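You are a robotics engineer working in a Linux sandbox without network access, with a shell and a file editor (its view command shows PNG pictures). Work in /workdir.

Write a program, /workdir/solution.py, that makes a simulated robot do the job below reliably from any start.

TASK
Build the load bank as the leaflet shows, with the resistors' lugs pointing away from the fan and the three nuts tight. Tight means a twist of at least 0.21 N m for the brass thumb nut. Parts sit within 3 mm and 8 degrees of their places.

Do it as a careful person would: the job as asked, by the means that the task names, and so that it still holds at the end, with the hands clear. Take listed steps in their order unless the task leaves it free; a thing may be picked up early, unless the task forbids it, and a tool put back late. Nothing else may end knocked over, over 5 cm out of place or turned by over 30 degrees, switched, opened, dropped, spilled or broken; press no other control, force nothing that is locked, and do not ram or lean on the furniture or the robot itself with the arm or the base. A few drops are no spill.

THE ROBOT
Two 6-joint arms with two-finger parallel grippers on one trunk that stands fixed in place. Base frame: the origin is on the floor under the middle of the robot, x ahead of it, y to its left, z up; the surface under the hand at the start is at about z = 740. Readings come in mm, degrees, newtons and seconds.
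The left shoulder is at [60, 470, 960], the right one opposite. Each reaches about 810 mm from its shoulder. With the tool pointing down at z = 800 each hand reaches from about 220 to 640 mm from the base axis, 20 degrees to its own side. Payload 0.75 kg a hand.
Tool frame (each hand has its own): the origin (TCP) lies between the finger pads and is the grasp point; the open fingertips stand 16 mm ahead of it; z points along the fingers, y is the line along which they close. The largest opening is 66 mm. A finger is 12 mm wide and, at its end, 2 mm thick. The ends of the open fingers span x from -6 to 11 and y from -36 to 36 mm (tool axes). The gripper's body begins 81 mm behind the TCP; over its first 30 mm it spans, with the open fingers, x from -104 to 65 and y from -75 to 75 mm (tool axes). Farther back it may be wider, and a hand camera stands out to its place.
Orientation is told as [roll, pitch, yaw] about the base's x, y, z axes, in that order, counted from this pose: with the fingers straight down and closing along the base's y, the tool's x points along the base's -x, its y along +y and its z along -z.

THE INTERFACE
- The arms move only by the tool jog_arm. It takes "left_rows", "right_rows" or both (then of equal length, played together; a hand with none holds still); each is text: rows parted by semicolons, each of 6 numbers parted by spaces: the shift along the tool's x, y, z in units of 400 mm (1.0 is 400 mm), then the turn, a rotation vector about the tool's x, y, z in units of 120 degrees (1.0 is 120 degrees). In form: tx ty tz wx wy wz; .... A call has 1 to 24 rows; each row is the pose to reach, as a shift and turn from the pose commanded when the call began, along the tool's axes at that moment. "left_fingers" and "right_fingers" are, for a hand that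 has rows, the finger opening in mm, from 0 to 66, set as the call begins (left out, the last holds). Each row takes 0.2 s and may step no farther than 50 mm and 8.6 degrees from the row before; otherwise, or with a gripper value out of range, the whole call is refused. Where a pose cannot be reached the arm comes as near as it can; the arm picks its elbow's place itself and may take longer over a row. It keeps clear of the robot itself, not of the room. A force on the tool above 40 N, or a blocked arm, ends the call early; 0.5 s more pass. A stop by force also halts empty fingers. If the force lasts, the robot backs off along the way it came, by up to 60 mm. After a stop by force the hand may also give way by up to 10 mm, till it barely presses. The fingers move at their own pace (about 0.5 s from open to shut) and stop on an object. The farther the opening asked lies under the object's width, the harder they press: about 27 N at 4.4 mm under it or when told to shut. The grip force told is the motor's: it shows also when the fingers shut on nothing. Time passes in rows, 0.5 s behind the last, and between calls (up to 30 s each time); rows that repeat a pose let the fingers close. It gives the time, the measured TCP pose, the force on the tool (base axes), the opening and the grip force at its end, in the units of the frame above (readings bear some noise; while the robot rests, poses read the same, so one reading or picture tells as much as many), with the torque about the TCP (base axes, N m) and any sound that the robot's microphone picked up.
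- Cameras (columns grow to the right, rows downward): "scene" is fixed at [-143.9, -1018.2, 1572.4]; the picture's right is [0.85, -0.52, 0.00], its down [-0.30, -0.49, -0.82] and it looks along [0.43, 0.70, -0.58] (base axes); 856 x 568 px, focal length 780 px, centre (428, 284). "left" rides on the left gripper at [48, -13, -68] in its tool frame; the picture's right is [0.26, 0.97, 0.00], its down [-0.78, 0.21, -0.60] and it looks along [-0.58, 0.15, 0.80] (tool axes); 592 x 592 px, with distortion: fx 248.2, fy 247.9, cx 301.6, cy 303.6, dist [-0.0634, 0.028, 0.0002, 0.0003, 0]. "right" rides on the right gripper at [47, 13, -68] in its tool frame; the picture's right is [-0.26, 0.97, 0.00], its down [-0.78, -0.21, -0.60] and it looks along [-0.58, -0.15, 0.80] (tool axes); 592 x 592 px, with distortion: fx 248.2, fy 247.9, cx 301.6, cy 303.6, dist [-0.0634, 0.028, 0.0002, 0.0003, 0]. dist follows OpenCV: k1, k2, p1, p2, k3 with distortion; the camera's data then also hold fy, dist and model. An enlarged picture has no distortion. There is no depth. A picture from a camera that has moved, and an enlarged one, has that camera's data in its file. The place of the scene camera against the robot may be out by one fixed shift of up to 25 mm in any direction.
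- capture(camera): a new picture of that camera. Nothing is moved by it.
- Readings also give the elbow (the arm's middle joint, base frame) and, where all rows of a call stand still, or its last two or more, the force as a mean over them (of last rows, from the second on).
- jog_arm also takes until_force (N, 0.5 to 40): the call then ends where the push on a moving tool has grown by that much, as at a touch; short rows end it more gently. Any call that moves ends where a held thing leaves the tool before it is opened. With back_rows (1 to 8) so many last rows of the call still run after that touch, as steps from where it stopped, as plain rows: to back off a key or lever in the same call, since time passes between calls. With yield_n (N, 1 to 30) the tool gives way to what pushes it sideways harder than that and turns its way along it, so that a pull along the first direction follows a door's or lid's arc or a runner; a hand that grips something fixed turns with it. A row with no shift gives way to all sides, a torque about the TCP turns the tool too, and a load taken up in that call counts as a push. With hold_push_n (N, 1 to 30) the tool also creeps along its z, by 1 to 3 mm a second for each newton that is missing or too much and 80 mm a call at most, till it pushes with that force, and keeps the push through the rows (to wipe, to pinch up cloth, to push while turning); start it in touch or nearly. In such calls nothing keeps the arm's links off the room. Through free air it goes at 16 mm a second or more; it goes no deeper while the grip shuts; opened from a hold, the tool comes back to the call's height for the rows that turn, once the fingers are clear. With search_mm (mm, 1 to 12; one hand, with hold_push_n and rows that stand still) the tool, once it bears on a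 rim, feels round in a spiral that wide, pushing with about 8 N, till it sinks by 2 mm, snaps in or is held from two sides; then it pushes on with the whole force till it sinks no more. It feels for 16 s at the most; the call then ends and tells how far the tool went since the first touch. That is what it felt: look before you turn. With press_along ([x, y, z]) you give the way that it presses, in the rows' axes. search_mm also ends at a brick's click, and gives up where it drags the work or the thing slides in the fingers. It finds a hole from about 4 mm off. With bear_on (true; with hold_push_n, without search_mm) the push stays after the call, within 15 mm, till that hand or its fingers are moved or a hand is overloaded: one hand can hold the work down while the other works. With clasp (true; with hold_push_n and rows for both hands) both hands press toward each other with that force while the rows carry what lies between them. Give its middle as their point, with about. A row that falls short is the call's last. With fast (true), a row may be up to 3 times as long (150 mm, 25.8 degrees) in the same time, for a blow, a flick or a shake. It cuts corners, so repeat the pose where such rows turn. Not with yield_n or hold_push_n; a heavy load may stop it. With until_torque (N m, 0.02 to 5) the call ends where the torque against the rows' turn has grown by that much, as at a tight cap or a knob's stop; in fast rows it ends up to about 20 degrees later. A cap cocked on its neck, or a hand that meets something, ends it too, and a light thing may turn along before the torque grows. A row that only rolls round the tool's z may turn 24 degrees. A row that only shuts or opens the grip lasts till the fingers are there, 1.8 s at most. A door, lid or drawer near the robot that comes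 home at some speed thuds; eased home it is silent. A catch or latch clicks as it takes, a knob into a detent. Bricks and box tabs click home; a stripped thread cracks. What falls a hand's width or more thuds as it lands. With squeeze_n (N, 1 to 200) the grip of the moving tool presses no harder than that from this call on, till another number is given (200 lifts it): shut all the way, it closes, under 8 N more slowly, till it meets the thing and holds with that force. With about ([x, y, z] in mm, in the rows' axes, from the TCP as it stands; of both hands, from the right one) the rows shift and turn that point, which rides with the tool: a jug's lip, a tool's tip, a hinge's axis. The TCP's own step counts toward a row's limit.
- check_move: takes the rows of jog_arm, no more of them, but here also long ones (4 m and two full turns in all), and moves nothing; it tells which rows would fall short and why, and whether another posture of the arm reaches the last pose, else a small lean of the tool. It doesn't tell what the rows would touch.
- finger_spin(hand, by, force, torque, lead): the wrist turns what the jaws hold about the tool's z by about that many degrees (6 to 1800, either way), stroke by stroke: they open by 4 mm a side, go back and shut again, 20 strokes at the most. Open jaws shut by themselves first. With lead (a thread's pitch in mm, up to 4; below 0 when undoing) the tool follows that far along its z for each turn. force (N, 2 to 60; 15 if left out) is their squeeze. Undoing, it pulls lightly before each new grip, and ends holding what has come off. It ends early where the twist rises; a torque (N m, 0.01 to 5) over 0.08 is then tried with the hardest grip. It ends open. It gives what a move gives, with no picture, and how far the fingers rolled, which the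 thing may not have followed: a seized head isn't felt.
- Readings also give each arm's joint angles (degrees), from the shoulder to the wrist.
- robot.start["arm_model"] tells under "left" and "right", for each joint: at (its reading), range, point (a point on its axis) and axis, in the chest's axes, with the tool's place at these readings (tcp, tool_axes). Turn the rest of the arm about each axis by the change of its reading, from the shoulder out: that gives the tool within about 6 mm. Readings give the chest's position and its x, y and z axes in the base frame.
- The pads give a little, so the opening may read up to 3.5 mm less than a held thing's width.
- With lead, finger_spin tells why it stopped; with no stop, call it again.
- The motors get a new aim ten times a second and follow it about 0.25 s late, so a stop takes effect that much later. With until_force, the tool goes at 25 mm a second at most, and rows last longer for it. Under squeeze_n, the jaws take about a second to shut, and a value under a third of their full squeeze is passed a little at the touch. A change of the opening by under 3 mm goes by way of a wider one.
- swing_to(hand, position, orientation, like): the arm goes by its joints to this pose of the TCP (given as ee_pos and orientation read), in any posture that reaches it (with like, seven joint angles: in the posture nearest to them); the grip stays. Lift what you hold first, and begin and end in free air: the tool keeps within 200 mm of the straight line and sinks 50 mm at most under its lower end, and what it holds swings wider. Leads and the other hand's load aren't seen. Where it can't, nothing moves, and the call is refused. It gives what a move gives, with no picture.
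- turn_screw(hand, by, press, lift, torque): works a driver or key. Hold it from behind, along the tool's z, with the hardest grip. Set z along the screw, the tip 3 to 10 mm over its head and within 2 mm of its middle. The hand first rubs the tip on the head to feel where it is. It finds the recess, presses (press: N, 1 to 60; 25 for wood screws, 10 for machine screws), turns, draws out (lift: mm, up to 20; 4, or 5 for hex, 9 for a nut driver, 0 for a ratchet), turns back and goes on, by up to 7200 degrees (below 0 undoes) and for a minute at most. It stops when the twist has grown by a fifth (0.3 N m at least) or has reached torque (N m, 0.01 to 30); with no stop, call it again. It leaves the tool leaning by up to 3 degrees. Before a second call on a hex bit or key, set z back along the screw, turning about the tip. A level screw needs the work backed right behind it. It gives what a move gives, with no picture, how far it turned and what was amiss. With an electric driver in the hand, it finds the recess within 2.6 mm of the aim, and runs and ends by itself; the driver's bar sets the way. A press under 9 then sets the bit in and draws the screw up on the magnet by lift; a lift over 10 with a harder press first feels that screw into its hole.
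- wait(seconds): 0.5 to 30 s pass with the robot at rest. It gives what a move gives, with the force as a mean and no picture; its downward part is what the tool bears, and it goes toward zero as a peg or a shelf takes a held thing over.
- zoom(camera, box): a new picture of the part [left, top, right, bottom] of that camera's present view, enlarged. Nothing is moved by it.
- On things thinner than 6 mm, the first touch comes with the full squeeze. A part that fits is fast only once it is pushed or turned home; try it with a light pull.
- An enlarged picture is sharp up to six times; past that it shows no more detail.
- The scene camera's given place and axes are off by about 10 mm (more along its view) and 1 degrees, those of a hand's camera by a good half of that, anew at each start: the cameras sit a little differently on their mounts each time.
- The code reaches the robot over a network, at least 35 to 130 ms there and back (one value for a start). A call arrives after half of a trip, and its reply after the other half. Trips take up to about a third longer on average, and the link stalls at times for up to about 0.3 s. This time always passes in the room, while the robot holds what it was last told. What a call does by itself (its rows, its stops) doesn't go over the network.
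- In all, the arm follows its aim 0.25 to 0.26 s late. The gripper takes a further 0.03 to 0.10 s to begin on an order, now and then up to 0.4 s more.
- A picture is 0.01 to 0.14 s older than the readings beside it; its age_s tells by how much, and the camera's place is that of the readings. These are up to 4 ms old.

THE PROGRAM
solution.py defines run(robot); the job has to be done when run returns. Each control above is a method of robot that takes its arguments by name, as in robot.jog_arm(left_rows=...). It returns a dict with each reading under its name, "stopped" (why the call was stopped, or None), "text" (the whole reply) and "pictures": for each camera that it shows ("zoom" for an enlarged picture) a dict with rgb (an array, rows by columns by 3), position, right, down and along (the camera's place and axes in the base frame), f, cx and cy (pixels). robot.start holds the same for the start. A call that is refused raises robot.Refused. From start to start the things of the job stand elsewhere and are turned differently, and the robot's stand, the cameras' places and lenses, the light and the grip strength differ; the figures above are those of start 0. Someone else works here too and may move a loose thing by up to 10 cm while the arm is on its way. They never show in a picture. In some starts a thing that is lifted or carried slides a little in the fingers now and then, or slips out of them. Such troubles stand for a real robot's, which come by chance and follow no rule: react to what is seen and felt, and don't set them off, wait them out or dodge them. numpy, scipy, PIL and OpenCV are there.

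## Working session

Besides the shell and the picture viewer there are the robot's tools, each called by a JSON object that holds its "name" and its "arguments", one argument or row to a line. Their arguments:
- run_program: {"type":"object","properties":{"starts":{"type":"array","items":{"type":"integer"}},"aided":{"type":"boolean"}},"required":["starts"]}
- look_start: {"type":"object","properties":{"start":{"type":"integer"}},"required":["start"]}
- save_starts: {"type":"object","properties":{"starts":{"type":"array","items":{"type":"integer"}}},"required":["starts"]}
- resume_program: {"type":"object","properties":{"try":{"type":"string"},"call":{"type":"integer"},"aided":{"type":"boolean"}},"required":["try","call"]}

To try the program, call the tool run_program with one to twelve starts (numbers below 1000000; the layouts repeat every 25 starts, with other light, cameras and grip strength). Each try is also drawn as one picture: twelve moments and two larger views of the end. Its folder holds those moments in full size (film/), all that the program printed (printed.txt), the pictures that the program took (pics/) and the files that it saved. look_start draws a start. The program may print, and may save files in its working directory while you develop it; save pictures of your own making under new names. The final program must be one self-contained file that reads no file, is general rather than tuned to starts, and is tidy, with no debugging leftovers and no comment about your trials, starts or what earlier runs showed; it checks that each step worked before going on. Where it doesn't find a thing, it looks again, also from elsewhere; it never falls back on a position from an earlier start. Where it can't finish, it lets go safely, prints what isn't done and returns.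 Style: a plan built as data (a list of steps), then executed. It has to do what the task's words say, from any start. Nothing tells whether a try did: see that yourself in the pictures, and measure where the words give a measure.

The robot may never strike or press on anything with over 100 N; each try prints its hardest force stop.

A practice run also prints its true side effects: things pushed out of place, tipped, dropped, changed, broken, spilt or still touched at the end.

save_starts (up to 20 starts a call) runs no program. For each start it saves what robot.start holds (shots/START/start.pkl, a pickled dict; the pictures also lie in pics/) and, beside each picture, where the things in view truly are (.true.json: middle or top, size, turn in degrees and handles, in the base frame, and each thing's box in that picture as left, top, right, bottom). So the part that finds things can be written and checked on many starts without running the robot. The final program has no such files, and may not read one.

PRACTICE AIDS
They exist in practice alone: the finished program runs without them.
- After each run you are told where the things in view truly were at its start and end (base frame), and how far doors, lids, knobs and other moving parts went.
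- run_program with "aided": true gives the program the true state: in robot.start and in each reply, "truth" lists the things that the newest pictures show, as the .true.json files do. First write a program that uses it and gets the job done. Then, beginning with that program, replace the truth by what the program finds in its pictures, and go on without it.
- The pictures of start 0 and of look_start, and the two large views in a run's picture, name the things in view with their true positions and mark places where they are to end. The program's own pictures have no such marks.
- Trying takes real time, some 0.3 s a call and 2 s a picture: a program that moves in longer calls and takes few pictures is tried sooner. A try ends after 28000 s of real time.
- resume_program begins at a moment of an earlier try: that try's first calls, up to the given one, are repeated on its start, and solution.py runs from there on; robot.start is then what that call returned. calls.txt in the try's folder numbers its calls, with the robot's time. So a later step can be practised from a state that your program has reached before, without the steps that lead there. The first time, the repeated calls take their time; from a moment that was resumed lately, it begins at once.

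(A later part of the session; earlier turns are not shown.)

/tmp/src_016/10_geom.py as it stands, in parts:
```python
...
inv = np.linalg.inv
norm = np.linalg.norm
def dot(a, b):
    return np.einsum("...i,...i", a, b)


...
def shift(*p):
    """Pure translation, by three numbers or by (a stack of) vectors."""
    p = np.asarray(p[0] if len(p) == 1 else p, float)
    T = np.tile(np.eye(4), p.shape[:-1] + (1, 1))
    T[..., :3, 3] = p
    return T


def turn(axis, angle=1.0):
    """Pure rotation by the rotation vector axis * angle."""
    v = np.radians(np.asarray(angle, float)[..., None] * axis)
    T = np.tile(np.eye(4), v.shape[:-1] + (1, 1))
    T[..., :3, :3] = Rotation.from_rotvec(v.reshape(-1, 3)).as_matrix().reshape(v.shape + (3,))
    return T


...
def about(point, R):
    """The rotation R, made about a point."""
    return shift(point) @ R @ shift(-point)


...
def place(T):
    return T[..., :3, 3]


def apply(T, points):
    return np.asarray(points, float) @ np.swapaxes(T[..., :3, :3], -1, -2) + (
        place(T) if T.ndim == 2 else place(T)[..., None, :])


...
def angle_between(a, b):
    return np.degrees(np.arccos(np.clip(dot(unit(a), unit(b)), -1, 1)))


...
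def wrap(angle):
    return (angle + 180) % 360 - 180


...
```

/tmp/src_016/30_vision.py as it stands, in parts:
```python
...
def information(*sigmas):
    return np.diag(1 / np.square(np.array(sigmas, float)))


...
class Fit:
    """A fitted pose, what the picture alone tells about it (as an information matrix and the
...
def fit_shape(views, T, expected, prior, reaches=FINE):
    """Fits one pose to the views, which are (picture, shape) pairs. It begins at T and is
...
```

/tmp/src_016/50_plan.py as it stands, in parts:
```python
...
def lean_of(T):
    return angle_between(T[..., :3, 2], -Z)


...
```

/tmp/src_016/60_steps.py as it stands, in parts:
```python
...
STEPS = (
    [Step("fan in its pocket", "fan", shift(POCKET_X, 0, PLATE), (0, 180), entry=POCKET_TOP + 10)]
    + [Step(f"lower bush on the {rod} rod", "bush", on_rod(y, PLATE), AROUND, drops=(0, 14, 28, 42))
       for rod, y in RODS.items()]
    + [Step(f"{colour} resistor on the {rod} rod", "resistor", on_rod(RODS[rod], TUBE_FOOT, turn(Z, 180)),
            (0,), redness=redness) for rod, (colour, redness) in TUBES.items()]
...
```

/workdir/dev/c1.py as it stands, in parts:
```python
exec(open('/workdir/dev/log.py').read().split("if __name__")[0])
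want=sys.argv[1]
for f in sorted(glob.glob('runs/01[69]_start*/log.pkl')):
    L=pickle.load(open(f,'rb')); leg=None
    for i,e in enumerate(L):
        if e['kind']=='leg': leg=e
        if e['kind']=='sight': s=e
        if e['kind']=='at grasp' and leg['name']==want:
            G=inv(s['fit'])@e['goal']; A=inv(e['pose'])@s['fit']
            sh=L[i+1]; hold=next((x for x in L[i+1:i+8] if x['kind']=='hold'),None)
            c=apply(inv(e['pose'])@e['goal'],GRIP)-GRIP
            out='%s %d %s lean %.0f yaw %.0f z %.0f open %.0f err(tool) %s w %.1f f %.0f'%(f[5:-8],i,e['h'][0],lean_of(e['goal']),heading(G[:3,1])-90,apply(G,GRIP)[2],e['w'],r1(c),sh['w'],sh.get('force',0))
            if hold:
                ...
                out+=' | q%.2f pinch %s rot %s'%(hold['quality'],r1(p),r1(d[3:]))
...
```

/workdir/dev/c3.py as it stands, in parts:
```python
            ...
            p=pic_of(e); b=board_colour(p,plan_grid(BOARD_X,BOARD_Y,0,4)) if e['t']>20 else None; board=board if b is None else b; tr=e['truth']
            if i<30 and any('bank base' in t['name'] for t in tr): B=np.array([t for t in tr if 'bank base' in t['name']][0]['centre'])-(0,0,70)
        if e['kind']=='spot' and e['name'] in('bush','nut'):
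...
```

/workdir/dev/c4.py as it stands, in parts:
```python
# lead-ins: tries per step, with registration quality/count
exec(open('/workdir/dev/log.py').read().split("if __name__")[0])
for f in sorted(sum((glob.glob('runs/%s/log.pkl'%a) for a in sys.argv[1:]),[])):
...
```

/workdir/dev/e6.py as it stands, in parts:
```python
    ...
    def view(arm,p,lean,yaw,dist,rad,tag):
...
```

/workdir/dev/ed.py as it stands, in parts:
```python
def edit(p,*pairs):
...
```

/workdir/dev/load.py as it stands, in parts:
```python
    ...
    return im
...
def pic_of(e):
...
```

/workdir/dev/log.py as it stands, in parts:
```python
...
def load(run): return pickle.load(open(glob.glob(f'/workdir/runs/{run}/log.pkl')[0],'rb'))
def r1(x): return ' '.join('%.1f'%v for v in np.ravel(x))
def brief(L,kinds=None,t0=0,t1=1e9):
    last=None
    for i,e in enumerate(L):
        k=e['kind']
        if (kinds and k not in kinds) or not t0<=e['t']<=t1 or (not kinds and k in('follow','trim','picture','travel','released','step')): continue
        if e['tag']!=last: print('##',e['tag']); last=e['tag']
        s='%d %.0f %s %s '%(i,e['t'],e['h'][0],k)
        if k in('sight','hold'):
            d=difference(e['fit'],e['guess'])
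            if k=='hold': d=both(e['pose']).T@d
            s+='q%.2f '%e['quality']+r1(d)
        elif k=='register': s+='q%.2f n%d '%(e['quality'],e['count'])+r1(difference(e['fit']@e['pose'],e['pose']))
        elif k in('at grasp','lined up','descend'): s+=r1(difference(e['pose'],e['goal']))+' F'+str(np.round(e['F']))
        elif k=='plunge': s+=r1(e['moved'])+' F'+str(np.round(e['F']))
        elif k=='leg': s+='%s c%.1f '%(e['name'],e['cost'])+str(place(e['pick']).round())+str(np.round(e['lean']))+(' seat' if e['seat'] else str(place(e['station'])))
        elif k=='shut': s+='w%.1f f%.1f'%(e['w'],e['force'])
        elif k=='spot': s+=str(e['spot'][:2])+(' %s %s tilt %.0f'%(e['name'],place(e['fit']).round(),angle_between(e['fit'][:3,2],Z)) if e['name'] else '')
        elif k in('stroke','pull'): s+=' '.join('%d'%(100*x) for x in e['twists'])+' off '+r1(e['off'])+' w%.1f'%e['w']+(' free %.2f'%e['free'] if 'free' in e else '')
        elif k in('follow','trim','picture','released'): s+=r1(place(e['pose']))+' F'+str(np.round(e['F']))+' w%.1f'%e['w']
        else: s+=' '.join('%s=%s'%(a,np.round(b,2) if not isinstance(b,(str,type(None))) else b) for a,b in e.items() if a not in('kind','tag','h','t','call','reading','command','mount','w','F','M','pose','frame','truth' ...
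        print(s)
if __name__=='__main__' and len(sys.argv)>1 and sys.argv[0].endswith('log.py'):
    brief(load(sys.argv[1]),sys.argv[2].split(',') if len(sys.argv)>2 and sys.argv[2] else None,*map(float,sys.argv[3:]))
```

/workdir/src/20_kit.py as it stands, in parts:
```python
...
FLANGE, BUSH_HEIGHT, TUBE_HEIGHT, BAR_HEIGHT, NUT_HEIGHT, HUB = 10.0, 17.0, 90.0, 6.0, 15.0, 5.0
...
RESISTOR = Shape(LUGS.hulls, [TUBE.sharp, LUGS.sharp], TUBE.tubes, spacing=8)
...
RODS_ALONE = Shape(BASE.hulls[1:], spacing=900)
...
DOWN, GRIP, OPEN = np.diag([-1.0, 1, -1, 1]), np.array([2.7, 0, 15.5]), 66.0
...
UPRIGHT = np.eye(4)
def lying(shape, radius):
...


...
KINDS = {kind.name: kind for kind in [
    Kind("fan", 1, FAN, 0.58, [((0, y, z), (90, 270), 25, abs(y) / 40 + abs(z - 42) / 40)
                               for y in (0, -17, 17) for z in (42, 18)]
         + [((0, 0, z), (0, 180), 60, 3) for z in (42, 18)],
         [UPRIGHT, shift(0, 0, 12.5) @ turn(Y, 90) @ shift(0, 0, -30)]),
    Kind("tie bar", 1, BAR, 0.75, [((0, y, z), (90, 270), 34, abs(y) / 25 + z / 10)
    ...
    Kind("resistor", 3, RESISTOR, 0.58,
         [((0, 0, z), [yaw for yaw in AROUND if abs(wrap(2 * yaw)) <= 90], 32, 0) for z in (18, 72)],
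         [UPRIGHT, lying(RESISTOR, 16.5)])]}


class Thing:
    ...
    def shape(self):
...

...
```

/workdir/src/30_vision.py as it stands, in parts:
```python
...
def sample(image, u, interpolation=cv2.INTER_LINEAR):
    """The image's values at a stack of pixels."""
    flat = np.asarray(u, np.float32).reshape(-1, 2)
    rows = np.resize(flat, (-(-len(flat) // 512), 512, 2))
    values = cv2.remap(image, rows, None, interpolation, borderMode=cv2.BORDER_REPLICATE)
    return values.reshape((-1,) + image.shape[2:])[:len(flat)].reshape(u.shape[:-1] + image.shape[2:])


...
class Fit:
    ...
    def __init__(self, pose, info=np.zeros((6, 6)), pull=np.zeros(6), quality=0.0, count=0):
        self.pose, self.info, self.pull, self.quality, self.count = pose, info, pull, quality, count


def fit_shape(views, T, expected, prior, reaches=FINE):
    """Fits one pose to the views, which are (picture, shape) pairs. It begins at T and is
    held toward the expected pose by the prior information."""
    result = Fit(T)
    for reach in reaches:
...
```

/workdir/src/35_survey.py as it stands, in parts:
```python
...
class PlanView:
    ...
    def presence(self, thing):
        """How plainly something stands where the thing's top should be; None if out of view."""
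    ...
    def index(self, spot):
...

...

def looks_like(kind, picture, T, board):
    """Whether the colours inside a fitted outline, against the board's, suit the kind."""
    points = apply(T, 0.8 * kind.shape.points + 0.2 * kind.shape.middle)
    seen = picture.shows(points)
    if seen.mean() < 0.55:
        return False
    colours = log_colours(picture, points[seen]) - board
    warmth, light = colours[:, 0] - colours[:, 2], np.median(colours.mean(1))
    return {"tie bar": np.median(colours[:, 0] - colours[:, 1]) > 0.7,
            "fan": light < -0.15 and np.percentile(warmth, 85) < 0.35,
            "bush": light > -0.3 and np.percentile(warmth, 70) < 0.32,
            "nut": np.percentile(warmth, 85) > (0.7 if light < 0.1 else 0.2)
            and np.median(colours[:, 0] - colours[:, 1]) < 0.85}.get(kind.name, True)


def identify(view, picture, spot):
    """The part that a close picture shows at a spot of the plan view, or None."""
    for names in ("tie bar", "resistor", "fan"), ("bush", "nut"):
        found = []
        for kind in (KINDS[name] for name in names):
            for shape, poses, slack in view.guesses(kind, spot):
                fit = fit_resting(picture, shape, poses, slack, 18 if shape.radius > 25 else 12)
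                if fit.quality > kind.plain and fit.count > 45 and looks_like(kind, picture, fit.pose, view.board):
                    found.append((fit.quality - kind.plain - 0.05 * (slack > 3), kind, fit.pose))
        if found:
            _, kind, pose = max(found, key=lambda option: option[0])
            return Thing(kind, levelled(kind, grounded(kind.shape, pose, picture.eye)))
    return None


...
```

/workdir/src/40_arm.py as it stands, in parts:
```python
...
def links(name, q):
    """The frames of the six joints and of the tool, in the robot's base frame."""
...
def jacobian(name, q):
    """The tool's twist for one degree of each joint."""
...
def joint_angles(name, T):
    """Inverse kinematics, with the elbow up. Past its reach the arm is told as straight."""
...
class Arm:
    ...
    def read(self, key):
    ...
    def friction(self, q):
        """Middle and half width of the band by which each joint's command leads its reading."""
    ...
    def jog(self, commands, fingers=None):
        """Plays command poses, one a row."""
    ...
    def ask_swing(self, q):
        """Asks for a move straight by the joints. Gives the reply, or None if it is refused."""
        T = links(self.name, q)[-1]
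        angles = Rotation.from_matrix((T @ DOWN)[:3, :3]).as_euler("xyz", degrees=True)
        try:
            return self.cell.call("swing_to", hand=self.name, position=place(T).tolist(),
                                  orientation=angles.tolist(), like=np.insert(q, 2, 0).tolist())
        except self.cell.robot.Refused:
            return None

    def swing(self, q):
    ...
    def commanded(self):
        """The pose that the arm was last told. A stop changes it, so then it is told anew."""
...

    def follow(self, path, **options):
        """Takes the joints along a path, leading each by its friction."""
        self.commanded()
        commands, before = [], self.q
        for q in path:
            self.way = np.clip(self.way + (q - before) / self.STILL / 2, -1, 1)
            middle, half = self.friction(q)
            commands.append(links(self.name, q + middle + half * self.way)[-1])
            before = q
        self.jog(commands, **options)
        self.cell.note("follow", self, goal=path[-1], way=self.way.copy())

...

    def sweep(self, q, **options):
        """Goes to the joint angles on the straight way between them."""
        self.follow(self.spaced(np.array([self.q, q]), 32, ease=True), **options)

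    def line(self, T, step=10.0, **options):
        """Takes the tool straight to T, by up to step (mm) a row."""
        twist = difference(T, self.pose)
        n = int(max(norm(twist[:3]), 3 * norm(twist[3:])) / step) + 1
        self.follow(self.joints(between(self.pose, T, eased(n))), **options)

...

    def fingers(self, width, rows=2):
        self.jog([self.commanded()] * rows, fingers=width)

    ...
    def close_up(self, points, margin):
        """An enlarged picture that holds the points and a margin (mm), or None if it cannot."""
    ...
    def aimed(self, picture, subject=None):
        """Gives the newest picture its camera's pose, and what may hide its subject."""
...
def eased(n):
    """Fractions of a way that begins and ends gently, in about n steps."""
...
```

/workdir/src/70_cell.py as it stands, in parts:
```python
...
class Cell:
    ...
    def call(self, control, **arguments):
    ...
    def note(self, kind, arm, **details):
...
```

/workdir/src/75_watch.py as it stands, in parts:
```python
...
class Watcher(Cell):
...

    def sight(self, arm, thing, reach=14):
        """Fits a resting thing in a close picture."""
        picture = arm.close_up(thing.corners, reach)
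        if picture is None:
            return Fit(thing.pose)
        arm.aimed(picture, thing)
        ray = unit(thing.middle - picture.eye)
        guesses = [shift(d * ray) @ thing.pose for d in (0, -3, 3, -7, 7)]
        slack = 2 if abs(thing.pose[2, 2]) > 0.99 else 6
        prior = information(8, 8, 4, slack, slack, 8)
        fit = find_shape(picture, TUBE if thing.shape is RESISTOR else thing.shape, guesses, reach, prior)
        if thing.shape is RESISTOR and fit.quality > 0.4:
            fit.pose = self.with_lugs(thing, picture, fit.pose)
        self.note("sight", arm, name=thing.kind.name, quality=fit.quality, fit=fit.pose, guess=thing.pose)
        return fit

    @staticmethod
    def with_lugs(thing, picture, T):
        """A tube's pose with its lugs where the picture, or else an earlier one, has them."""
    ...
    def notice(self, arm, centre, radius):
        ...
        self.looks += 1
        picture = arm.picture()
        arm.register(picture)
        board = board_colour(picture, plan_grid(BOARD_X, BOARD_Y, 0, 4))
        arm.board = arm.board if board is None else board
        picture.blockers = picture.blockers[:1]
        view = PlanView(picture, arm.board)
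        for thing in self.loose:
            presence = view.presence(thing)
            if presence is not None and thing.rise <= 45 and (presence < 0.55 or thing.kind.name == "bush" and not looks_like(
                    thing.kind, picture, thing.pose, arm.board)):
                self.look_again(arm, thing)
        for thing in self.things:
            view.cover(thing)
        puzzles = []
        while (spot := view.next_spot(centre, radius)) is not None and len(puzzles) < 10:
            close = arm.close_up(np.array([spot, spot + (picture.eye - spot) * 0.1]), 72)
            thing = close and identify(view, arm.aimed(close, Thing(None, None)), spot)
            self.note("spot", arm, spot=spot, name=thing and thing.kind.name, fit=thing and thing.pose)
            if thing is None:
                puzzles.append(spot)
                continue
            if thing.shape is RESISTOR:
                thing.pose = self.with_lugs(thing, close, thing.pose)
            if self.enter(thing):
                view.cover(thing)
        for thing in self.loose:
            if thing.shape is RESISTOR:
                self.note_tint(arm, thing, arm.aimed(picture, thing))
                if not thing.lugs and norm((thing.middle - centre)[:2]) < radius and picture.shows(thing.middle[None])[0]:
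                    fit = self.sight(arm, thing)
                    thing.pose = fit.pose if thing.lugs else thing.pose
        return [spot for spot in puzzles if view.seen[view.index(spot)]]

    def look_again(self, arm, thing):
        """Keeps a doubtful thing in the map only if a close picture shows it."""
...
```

```bash
cd /workdir && cat > dev/c6.py <<'E'
# every lined-up: believed offset of the mouth, true offset (rounded truth), result
exec(open('/workdir/dev/log.py').read().split("if __name__")[0])
L=load(sys.argv[1]); ks=list(map(int,sys.argv[2:]))
for i,e in enumerate(L):
    if e['kind']=='picture' and e['truth']:
        b=[t for t in e['truth'] if 'bank base' in t['name']]
        if b: B=shift(np.array(b[0]['centre'])-(0,0,70))@turn(Z,b[0]['yaw']+90)
    if e['kind']=='lined up':
        k=[x.title for x in STEPS].index(e['tag']); s=STEPS[k]
        if k not in ks: continue
        pic,hold=L[i+1],L[i+2]; n=next((x for x in L[i+1:i+14] if x['kind'] in('led in','lined up')),None)
        mid=apply(hold['fit'],s.kind.shape.middle)
        t=[apply(inv(B),np.array(t['centre'],float)) for t in pic['truth'] if s.kind.name in t['name']]; t=min(t,key=lambda c:norm(c-mid)) if t else np.full(3,np.nan)
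        pl=next((x for x in L[i+1:i+8] if x['kind']=='plunge'),None)
        print(k,i,e['h'][0],'lean %.0f'%lean_of(e['pose']),'belief',r1(mid-np.r_[place(s.seat)[:2],0]),'true-belief',r1(t-mid),'tilt %.1f'%min(angle_between(hold['fit'][:3,2],Z),180-angle_between(hold['fit'][:3,2],Z)),'plunge',r1(pl['moved'][:3]) if pl else '', 'depth %.1f beside %.1f'%(n['depth'],n['beside']) if n and n['kind']=='led in' else '')
E
python3 dev/c6.py 016_start12 1 10 12 13; python3 dev/c6.py 019_start12 12; python3 dev/c6.py 016_start5 1 9 10;  python3 dev/c6.py 016_start1 2 7 9
```

```text
1 177 l lean 30 belief -0.1 -0.3 154.7 true-belief 0.1 0.3 0.3 tilt 0.3 plunge 0.7 -1.0 -8.3 depth 2.0 beside 1.3
1 197 l lean 30 belief -0.2 -0.1 153.3 true-belief -0.8 0.1 0.7 tilt 0.1 plunge 1.3 -0.6 -7.1 depth 2.3 beside 1.3
1 217 l lean 30 belief 1.1 0.4 155.5 true-belief -0.1 -0.4 0.5 tilt 0.3 plunge 0.6 -1.6 -9.2 depth 2.3 beside 2.0
1 240 l lean 30 belief -0.8 -0.3 152.8 true-belief -0.2 0.3 1.2 tilt 0.1 plunge 1.1 -0.6 -7.0 depth 2.7 beside 0.9
1 261 l lean 30 belief -0.1 1.3 151.6 true-belief -0.9 -0.3 1.4 tilt 0.7 plunge -0.0 -0.6 -11.6 depth 8.6 beside 1.0
10 912 l lean 37 belief 0.3 0.0 148.2 true-belief 2.7 -1.0 -0.2 tilt 0.2 plunge 2.4 -1.8 -5.0 depth -0.3 beside 3.4
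10 931 l lean 37 belief 0.0 0.2 148.9 true-belief 3.0 -1.2 0.1 tilt 0.1 plunge 1.8 -0.8 -5.7 depth -0.2 beside 2.1
10 949 l lean 38 belief 0.7 0.2 147.9 true-belief 2.3 -1.2 0.1 tilt 0.4 plunge 2.0 -1.0 -4.8 depth -0.1 beside 3.0
10 975 l lean 38 belief -1.0 -0.2 150.4 true-belief 2.0 -1.8 -0.4 tilt 0.3 plunge 1.6 0.2 -7.2 depth -0.2 beside 0.7
10 995 l lean 38 belief -0.3 1.0 146.5 true-belief 2.3 -1.0 0.5 tilt 0.2 plunge 1.7 -0.5 -3.3 depth -0.2 beside 1.6
10 1013 l lean 38 belief -0.2 -0.6 147.2 true-belief 2.2 -1.4 -0.2 tilt 0.2 plunge 2.2 -0.8 -4.0 depth -0.2 beside 2.7
10 1075 l lean 36 belief -0.5 0.5 145.4 true-belief 0.5 0.5 0.6 tilt 0.3 plunge 0.6 -0.9 -6.1 depth 3.6 beside 0.4
10 1100 l lean 37 belief -0.2 -0.1 147.3 true-belief 1.2 1.1 -0.3 tilt 0.6 plunge 1.6 -0.6 -4.2 depth -0.0 beside 1.7
10 1127 l lean 37 belief 0.8 0.2 149.4 true-belief 1.2 0.8 -0.4 tilt 0.9 plunge 1.4 -1.2 -6.3 depth -0.0 beside 2.4
10 1155 l lean 39 belief -0.6 -0.2 147.4 true-belief 0.6 1.2 -0.4 tilt 1.1 plunge 0.8 -0.8 -5.1 depth 0.7 beside 1.1
10 1178 l lean 37 belief 0.2 0.6 146.5 true-belief 0.8 0.4 0.5 tilt 0.4 plunge 1.9 -0.1 -3.5 depth 0.0 beside 2.4
10 1196 l lean 38 belief -0.0 -0.8 146.3 true-belief 1.0 0.8 -0.3 tilt 0.3 plunge 0.8 -0.5 -3.6 depth 0.3 beside 1.6
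10 1246 r lean 8 belief -0.3 -0.3 146.9 true-belief 0.3 0.3 0.1 tilt 0.3 plunge 0.8 0.7 -11.1 depth 7.1 beside 0.4
12 1494 r lean 30 belief 0.7 0.6 152.7 true-belief -0.7 -0.2 0.3 tilt 0.4 plunge 1.0 0.6 -5.7 depth 0.1 beside 2.0
12 1512 r lean 30 belief 0.5 0.3 152.1 true-belief -0.5 0.2 0.9 tilt 0.1 plunge 1.6 0.5 -5.2 depth -0.0 beside 2.7
12 1531 r lean 31 belief 1.4 0.2 152.3 true-belief -0.4 0.3 0.7 tilt 0.5 plunge 0.2 1.2 -5.7 depth 0.3 beside 1.5
12 1549 r lean 31 belief -0.6 -0.3 153.4 true-belief -0.4 0.7 0.6 tilt 0.1 plunge 0.9 0.7 -6.8 depth 0.6 beside 1.1
12 1567 r lean 31 belief -0.2 0.6 151.9 true-belief 0.3 0.8 0.1 tilt 0.1 plunge 0.7 -0.0 -5.8 depth 2.8 beside 0.8
12 1585 r lean 32 belief -0.1 -0.8 153.6 true-belief 0.1 0.2 -0.6 tilt 0.1 plunge 0.5 0.5 -12.1 depth 8.4 beside 0.7
13 1710 l lean 45 belief -0.3 -0.3 153.1 true-belief 1.1 -0.3 0.9 tilt 0.1 plunge 1.0 -0.8 -6.5 depth 0.9 beside 1.4
13 1729 l lean 46 belief 0.1 0.1 153.4 true-belief 0.7 -0.6 0.6 tilt 0.4 plunge 1.1 -1.4 -6.9 depth 1.0 beside 1.5
13 1751 l lean 48 belief 1.3 -0.1 152.0 true-belief 0.5 0.5 1.0 tilt 0.3 plunge 1.3 -0.9 -4.8 depth 0.4 beside 3.5
13 1782 l lean 47 belief -1.4 -0.6 152.6 true-belief 0.3 0.1 0.4 tilt 0.4 plunge 1.9 -1.2 -6.9 depth 1.6 beside 1.4
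13 1808 l lean 51 belief 0.3 0.8 154.4 true-belief 0.5 -0.4 0.6 tilt 0.3 plunge 0.0 0.1 -13.2 depth 6.5 beside 1.1
12 1669 r lean 29 belief 0.4 -0.2 152.9 true-belief 0.6 -0.3 0.1 tilt 0.3 plunge 0.2 0.3 -6.9 depth 3.1 beside 0.7
12 1688 r lean 30 belief 0.5 0.1 153.6 true-belief 1.5 0.3 0.4 tilt 0.1 plunge 0.6 0.5 -6.9 depth 0.5 beside 0.8
12 1707 r lean 30 belief 1.3 0.0 150.9 true-belief 0.7 0.4 0.1 tilt 0.5 plunge 0.3 1.0 -4.3 depth 0.2 beside 0.4
12 1728 r lean 33 belief -1.3 0.2 155.0 true-belief 1.3 1.2 0.0 tilt 0.3 plunge 1.2 0.3 -8.3 depth 0.7 beside 0.3
12 1749 r lean 34 belief -0.2 0.5 153.0 true-belief 0.2 0.9 -0.0 tilt 0.6 plunge 0.5 -0.2 -6.8 depth 2.4 beside 1.2
12 1768 r lean 35 belief 0.2 -0.5 153.5 true-belief -0.2 -0.1 0.5 tilt 0.4 plunge -0.6 0.4 -12.7 depth 8.1 beside 1.4
1 169 l lean 30 belief 0.2 0.5 152.5 true-belief -0.2 -0.5 0.5 tilt 0.2 plunge 0.8 -1.1 -5.5 depth 1.5 beside 1.1
1 186 l lean 31 belief 0.3 -0.1 154.5 true-belief 0.7 -0.9 0.5 tilt 0.3 plunge 0.6 -0.4 -8.2 depth 2.1 beside 0.5
1 210 l lean 36 belief 1.1 0.3 154.2 true-belief -0.1 -0.3 0.8 tilt 0.4 plunge 0.6 -1.2 -6.7 depth 0.9 beside 1.7
1 233 l lean 37 belief -0.7 0.1 155.2 true-belief -0.3 -1.1 0.8 tilt 0.6 plunge 0.8 -0.2 -12.5 depth 5.9 beside 0.2
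9 771 r lean 0 belief 0.4 -0.3 153.7 true-belief -0.4 0.3 -0.7 tilt 0.2 plunge 1.0 0.6 -6.4 depth 1.2 beside 1.3
9 796 r lean 1 belief 0.2 -0.4 153.2 true-belief 0.8 0.4 -0.2 tilt 0.4 plunge -0.2 0.2 -13.7 depth 8.9 beside 0.7
10 863 l lean 44 belief 1.4 0.6 150.6 true-belief -0.4 0.4 0.4 tilt 0.9 plunge 1.9 -1.0 -7.6 depth 0.0 beside 3.4
10 884 l lean 43 belief 0.3 0.4 147.1 true-belief -1.3 1.6 -0.1 tilt 0.3 plunge 0.1 -0.9 -11.7 depth 7.7 beside 0.6
2 220 r lean 30 belief -0.5 0.1 155.7 true-belief -0.5 -0.1 0.3 tilt 0.4 plunge 0.9 0.9 -9.4 depth 2.1 beside 1.0
2 237 r lean 30 belief -0.3 0.2 152.8 true-belief 0.3 -0.2 1.2 tilt 0.2 plunge 0.6 1.0 -6.2 depth 1.8 beside 1.2
2 260 r lean 30 belief 0.9 0.4 152.2 true-belief 0.1 0.6 0.8 tilt 0.2 plunge 0.3 1.0 -5.4 depth 1.7 beside 1.8
2 277 r lean 30 belief -0.6 -0.3 153.8 true-belief -0.4 0.3 1.2 tilt 0.2 plunge -0.3 0.2 -14.4 depth 9.2 beside 1.2
7 613 r lean 15 belief 0.4 -0.3 152.3 true-belief 0.6 0.3 0.7 tilt 0.2 plunge 0.9 0.7 -5.9 depth 2.1 beside 1.1
7 631 r lean 16 belief -0.2 0.2 152.2 true-belief 0.2 -0.2 0.8 tilt 0.2 plunge 0.6 0.4 -14.1 depth 10.5 beside 0.3
9 740 r lean 0 belief 0.2 -0.2 155.1 true-belief -0.2 0.2 -1.1 tilt 0.7 plunge 0.8 0.9 -8.1 depth 1.5 beside 1.0
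9 760 r lean 0 belief -0.4 0.2 154.9 true-belief 0.4 -1.2 0.1 tilt 0.1 plunge -0.0 0.0 -18.0 depth 11.5 beside 1.0
```

```bash
cd /workdir
cat > dev/c7.py <<'E'
# things that turn up at a new resting place on the bench, with the distance of the nearest tip just before
exec(open('/workdir/dev/log.py').read().split("if __name__")[0])
for f in sorted(sum((glob.glob('runs/%s/log.pkl'%a) for a in sys.argv[1:]),[])):
    L=pickle.load(open(f,'rb')); known=[]; out=[]; tips=[]
    for i,e in enumerate(L):
        if 'pose' in e: tips.append(apply(e['frame']@e['pose'],GRIP))
        if e['kind']=='picture' and e['truth']:
            for t in e['truth']:
                c=np.array(t['centre'])
                if c[2]>800 or 'bank' in t['name']: continue
                if not any(n==t['name'] and norm(c-k)<6 for n,k in known):
                    known.append((t['name'],c)); d=norm(np.array(tips)-c,axis=1).min()
                    if e['t']>75 and d>45: out.append('%d %s %s d%.0f'%(e['t'],t['name'][-6:],c,d))
    print(f[5:-8],out[:5])
E
python3 dev/c7.py '01[69]_start*' | cut -c1-260; cat > dev/c5.py <<'E'
# both ways up for each bush/nut fit, against the truth
exec(open('/workdir/dev/log.py').read().split("if __name__")[0])
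rows=[]
for f in sorted(sum((glob.glob('runs/%s/log.pkl'%a) for a in sys.argv[1:]),[])):
    L=pickle.load(open(f,'rb'))
    for i,e in enumerate(L):
        if e['kind'] in('spot','sight','hold') and e['name'] in('bush','nut') and e.get('quality',1)>0.45 and e['t']<1000 and (e['kind']!='hold' and 'nut' not in e['tag'] or i%4==0):
            j=max(k for k in range(i+1) if L[k]['kind']=='picture'); p=pic_of(L[j]); k=KINDS[e['name']]; T=e['fit']; z=5 if k.name=='bush' else 10
            c=apply(e['frame']@T,k.shape.middle); t=min(L[j]['truth'] or [dict(centre=(0,0,0))],key=lambda t:norm(c-t['centre']))
            if norm(c-t['centre'])>22 or k.name not in t['name']: continue
            p.blockers.append((RODS_ALONE,UPRIGHT,0.7))
            fits=[fit_shape([(p,k.shape)],U,U,information(2,2,3,4,4,4)) for U in (T,T@shift(0,0,z)@turn(X,180)@shift(0,0,-z))]
            if abs(t['tilt']-90)<30: continue
            if (T[2,2]>0)!=(t['tilt']<90): fits=fits[::-1]
            rows.append((f[5:-8],i,e['kind'],k.name,t['tilt'],fits[0].quality,fits[1].quality,fits[0].count,fits[1].count))
pickle.dump(rows,open('/tmp/c5.pkl','wb'))
for lam in (0.5,1,1.5,2,3):
    m=lambda q,n:n*(1-lam*(1/max(q,.01)-1))
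    d=np.array([m(r[5],r[7])-m(r[6],r[8]) for r in rows]); upr=np.array([r[4]<90 for r in rows]); b=np.array([r[3]=='bush' for r in rows])
    print(lam,len(rows),'bush up',np.sort(d[upr&b])[:5].round(),'bush down',np.sort(d[~upr&b])[:5].round(),'nut',np.sort(d[~b])[:5].round())
E
timeout 550 python3 dev/c5.py '019_start[0169]' '019_start1[01]' '016_start5'
```

```text
016_start1 ['99 ng fan [561. -90. 788.] d53', '786 ng fan [566. -86. 788.] d56', '896 c bush [516.  -3. 766.] d52', '896 ng fan [571. -79. 788.] d62']
016_start12 []
016_start3 []
016_start5 []
019_start0 ['589 ie bar [603.  60. 763.] d58']
019_start1 ['134 ng fan [562. -90. 788.] d55', '679 sistor [520. 349. 753.] d90']
019_start10 ['111 ng fan [562.  10. 800.] d55', '116 ng fan [561.   9. 788.] d55', '691 ie bar [618. 202. 751.] d55', '926 c bush [450.  -7. 766.] d73', '926 c bush [418.  50. 766.] d60']
019_start11 []
019_start12 ['165 mb nut [481. 278. 755.] d138']
019_start2 ['287 sistor [696.  73. 786.] d53', '414 sistor [681.  72. 754.] d60']
019_start3 ['100 ng fan [ 552. -228.  760.] d58', '390 c bush [ -4761.  -9352. -59997.] d61659', '473 eaflet [794. 851. 783.] d413', '1278 c bush [403.  84. 766.] d81', '1278 ng fan [343.  13. 787.] d94']
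019_start4 ['287 sistor [586.  39. 780.] d82']
019_start6 ['104 ng fan [ 561. -140.  788.] d46', '178 c bush [301. 167. 795.] d48']
019_start7 ['201 c bush [ 81. 183.  54.] d733', '472 sistor [652. -31. 793.] d108', '472 sistor [414. -17. 793.] d84', '472 sistor [458.  47. 793.] d68', '472 ie bar [607. 155. 763.] d72']
019_start8 ['192 c bush [510. 115. 756.] d67', '338 sistor [357. 108. 761.] d95', '338 sistor [462. -57.  13.] d745', '625 sistor [323. 124. 759.] d93', '858 c bush [ -7712.  -9496. -60000.] d62013']
019_start9 []
0.5 161 bush up [ 7.  9. 17. 22. 24.] bush down [19. 20. 21. 22. 23.] nut [16. 27. 28. 28. 32.]
1 161 bush up [ 2.  5. 16. 21. 22.] bush down [34. 34. 37. 38. 39.] nut [26. 40. 41. 41. 47.]
1.5 161 bush up [-5.  3. 15. 18. 20.] bush down [48. 49. 53. 54. 55.] nut [35. 53. 54. 55. 62.]
2 161 bush up [-11.   2.  14.  14.  19.] bush down [63. 64. 69. 70. 71.] nut [45. 65. 67. 68. 76.]
3 161 bush up [-25.  -2.   7.  13.  16.] bush down [ 91.  94. 100. 103. 103.] nut [64. 91. 93. 95. 96.]
```

```bash
cd /workdir && python3 dev/log.py 019_start8 "leg,sight,at grasp,shut,hold,event,inspect,lined up,led in,spot" 168 216 | cut -c1-140 | head -30; cat dev/ed.py; sed -n 1,223p src/10_geom.py | grep -n "^def \|^class \|    def " | tr '\n' ' '
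```

```text
## lower bush on the left rod
227 171 r sight q0.86 0.3 -0.2 -1.0 -0.1 -0.0 -0.0
228 171 r inspect quality=0.86 count=90.12 miss=[ 0.38 -0.98  0.1 ]
## lower bush on the middle rod
230 171 l leg bush c3.9 [ -4. 359.   0.][7. 8.][-60. 245.   0.]
238 183 l spot [-91.5 350. ]
244 186 l sight q0.94 -0.5 -10.6 0.3 0.8 0.4 0.0
245 186 l leg bush c3.9 [ -5. 349.   0.][7. 8.][-60. 245.   0.]
251 193 l sight q0.04 -2.1 -14.6 -2.8 0.1 -0.1 -0.0
253 193 l spot [ -4.  307.5]
255 193 l spot [-91.5 347.5]
261 197 l spot [ -6.5 307.5] bush [ -9. 305.   0.] tilt 0
263 197 l spot [-91.5 350. ]
264 197 l leg bush c3.9 [ -9. 305.   0.][7. 8.][-60. 245.   0.]
270 207 l spot [-94. 350.]
276 210 l sight q0.95 -0.6 1.2 -0.2 0.5 -0.0 -0.0
279 215 - event what=stopped (left hand): the force on the tool passed its limit at 40 N (the readings are from after the stop); the command
def edit(p,*pairs):
    p='/workdir/src/'+p; s=open(p).read()
    for a,b in pairs:
        if isinstance(a,tuple):
            i=s.index(a[0]); j=s.index(a[1],i) if a[1] else len(s); s=s[:i]+b+s[j:]
        else:
            assert s.count(a)==1,(p,a,s.count(a)); s=s.replace(a,b)
    open(p,'w').write(s)
19:def dot(a, b): 23:def unit(v): 28:def shift(*p): 36:def turn(axis, angle=1.0): 44:def up(height, T): 48:def about(point, R): 53:def rotvec(T): 57:def place(T): 61:def apply(T, points): 66:def nudge(T, twist): 74:def difference(A, B): 79:def between(A, B, fractions): 84:def carried(lever): 91:def both(R): 98:def angle_between(a, b): 102:def swing(a, b): 107:def heading(v): 111:def wrap(angle): 115:class Hull: 118:    def __init__(self, corners): 123:    def distance(self, points): 127:    def hides(self, points, eye, grow): 137:def box(x0, x1, y0, y1, z0, z1): 141:def ring_points(r, z, n, x=0.0, y=0.0): 146:def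 drum(r, z0, z1, x=0.0, y=0.0, sides=16): 152:def line(a, b, n, bright=(0, 0, 0)): 158:def rim(r, z, n, bright=0, x=0.0, y=0.0): 164:def outline(x0, x1, y0, y1, z, spacing): 170:def box_edges(x0, x1, y0, y1, z0, z1, spacing): 176:def moved(T, edges): 181:class Shape: 185:    def __init__(self, hulls, edges=(), tubes=(), spacing=6.0): 195:    def skin(hull, spacing): 203:    def distance(self, points): 206:    def hides(self, points, eye, grow): 209:    def edges(self, eye): 
```

```bash
cd /workdir && cp -r src /tmp/src_019 && python3 - <<'E'
exec(open('/workdir/dev/ed.py').read())
edit('40_arm.py',
("""        T = links(self.name, q)[-1]
        angles = Rotation.from_matrix((T @ DOWN)[:3, :3]).as_euler("xyz", degrees=True)
        try:
            return self.cell.call("swing_to", hand=self.name, position=place(T).tolist(),
                                  orientation=angles.tolist(), like=np.insert(q, 2, 0).tolist())
""","""        T = links(self.name, q)[-1]
        angles = Rotation.from_matrix((T @ DOWN)[:3, :3]).as_euler("xyz", degrees=True)
        mirror = -self.side  # the left arm reads its turning joints the other way round
        like = self.read("joint angles") + np.insert((q - self.q) * (mirror, 1, 1, mirror, 1, mirror), 2, 0)
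        try:
            return self.cell.call("swing_to", hand=self.name, position=place(T).tolist(),
                                  orientation=angles.tolist(), like=like.tolist())
"""),
("    def follow(self, path, **options):","    def follow(self, path, fingers=None):"),
("        self.jog(commands, **options)\n","        self.jog(commands, fingers)\n"),
("    def sweep(self, q, **options):","    def sweep(self, q):"),
("32, ease=True), **options)","32, ease=True))"),
("    def line(self, T, step=10.0, **options):","    def line(self, T, step=10.0):"),
("eased(n))), **options)","eased(n))))"),
("    def fingers(self, width, rows=2):",'''    def stir(self, radius):
        """Circles the fingertips by the waist and wrist, while the other joints keep pressing."""
        q, used = joint_angles(self.name, self.commanded()), [0, 3, 4]
        J = jacobian(self.name, q)[:2, used] / self.SCATTER[used]
        angles = np.radians(np.arange(0, 360, 45))
        steps = np.zeros((len(angles), 6))
        steps[:, used] = radius * np.c_[np.cos(angles), np.sin(angles)] @ np.linalg.pinv(J).T / self.SCATTER[used]
        reach = np.abs(steps).max(0) + 1e-9
        steps *= 1 + self.friction(q)[1] / reach * (reach > 0.08)
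        self.jog(list(links(self.name, np.r_[q + steps, [q]])[-1]))
        self.cell.note("stir", self, steps=steps)

    def fingers(self, width, rows=2):'''),
)
edit('30_vision.py',
("rows = np.resize(flat, (-(-len(flat) // 512), 512, 2))","rows = np.resize(flat, (len(flat) // 512 + 1, 512, 2))"),
("""        self.pose, self.info, self.pull, self.quality, self.count = pose, info, pull, quality, count
""","""        self.pose, self.info, self.pull, self.quality, self.count = pose, info, pull, quality, count

    @property
    def merit(self):
        \"\"\"Edge samples found, less half of those missed; it lets unlike outlines be compared.\"\"\"
        return self.count * (1.5 - 0.5 / max(self.quality, 0.01))
"""))
edit('35_survey.py',
("(0.7 if light < 0.1 else 0.2)","(0.7 if light < 0.1 else 0.33)"),
("""def looks_like(kind""",'''def right_way_up(picture, kind, fit, doubt=0):
    """The fit of a part; a bush or nut is turned over if that fits better by more than a doubt."""
    if kind.name not in ("bush", "nut"):
        return fit
    middle = FLANGE / 2 if kind.name == "bush" else (HUB + NUT_HEIGHT) / 2
    same, other = (fit_shape([(picture, kind.shape)], T, T, information(2, 2, 3, 4, 4, 4))
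                   for T in (fit.pose, fit.pose @ about(middle * Z, turn(X, 180))))
    return other if other.merit > same.merit + doubt else fit


def looks_like(kind'''),
("""                    found.append((fit.quality - kind.plain - 0.05 * (slack > 3), kind, fit.pose))
        if found:
            _, kind, pose = max(found, key=lambda option: option[0])
            return""","""                    found.append((fit.quality - kind.plain - 0.05 * (slack > 3), kind, fit))
        if found:
            _, kind, fit = max(found, key=lambda option: option[0])
            pose = right_way_up(picture, kind, fit).pose
            if kind.name == "resistor" and pose[2, 2] < 0.5 and np.dot(pose[:2, 2], spot[:2]) < 0:
                pose = pose @ about(kind.shape.middle * Z, turn(X, 180))  # it most likely toppled outward
            return"""))
edit('20_kit.py',
("""if abs(wrap(2 * yaw)) <= 90], 32, 0) for z in (18, 72)],
         [UPRIGHT, lying(RESISTOR, 16.5)])]}""","""if abs(wrap(2 * yaw)) <= 90], 32, 0) for z in (18, 72)]
         + [((0, 0, z), (60, 120, 240, 300), 32, 1) for z in (36, 54)],
         [UPRIGHT] + [lying(RESISTOR, 16.5) @ turn(Z, lugs) for lugs in (-31, 211)])]}"""))
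edit('75_watch.py',
("""            fit.pose = self.with_lugs(thing, picture, fit.pose)
        self.note("sight\"""","""            fit.pose = self.with_lugs(thing, picture, fit.pose)
        elif fit.quality > 0.4 and thing.step is None:
            fit = right_way_up(picture, thing.kind, fit, 6)
        self.note("sight\""""),
(("            presence = view.presence(thing)\n","        for thing in self.things:\n            view.cover"),
"""            presence = view.presence(thing)
            small = thing.kind.name in ("bush", "nut")
            if presence is not None and thing.rise <= 45 and (
                    presence < 0.55 or small and not looks_like(thing.kind, picture, thing.pose, arm.board)):
                self.look_again(arm, thing)
"""),
(("    def sight(self","        arm.aimed(picture, thing)"),'''    def sight(self, arm, thing, reach=14, coloured=False):
        """Fits a resting thing in a close picture; if asked, only where its colour is right."""
        picture = arm.close_up(thing.corners, reach)
        if picture is None:
            return Fit(thing.pose)
'''),
("""guess=thing.pose)
        return fit
""","""guess=thing.pose)
        return fit if not coloured or looks_like(thing.kind, picture, fit.pose, arm.board) else Fit(thing.pose)
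"""),
("""        fit = self.sight(arm, thing)
        if fit.quality > thing.kind.plain - 0.05:""","""        fit = self.sight(arm, thing, coloured=True)
        if fit.quality > thing.kind.plain - 0.05:"""))
E
sed -n 40,60p src/10_geom.py; grep -n "def looks_like" -A14 src/35_survey.py
```

```text
    T[..., :3, :3] = Rotation.from_rotvec(v.reshape(-1, 3)).as_matrix().reshape(v.shape + (3,))
    return T


def up(height, T):
    return shift(0, 0, height) @ T


def about(point, R):
    """The rotation R, made about a point."""
    return shift(point) @ R @ shift(-point)


def rotvec(T):
    return np.degrees(Rotation.from_matrix(T[..., :3, :3]).as_rotvec())


def place(T):
    return T[..., :3, 3]


212:def looks_like(kind, picture, T, board):
213-    """Whether the colours inside a fitted outline, against the board's, suit the kind."""
214-    points = apply(T, 0.8 * kind.shape.points + 0.2 * kind.shape.middle)
215-    seen = picture.shows(points)
216-    if seen.mean() < 0.55:
217-        return False
218-    colours = log_colours(picture, points[seen]) - board
219-    warmth, light = colours[:, 0] - colours[:, 2], np.median(colours.mean(1))
220-    return {"tie bar": np.median(colours[:, 0] - colours[:, 1]) > 0.7,
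221-            "fan": light < -0.15 and np.percentile(warmth, 85) < 0.35,
222-            "bush": light > -0.3 and np.percentile(warmth, 70) < 0.32,
223-            "nut": np.percentile(warmth, 85) > (0.7 if light < 0.1 else 0.33)
224-            and np.median(colours[:, 0] - colours[:, 1]) < 0.85}.get(kind.name, True)
225-
226-
```

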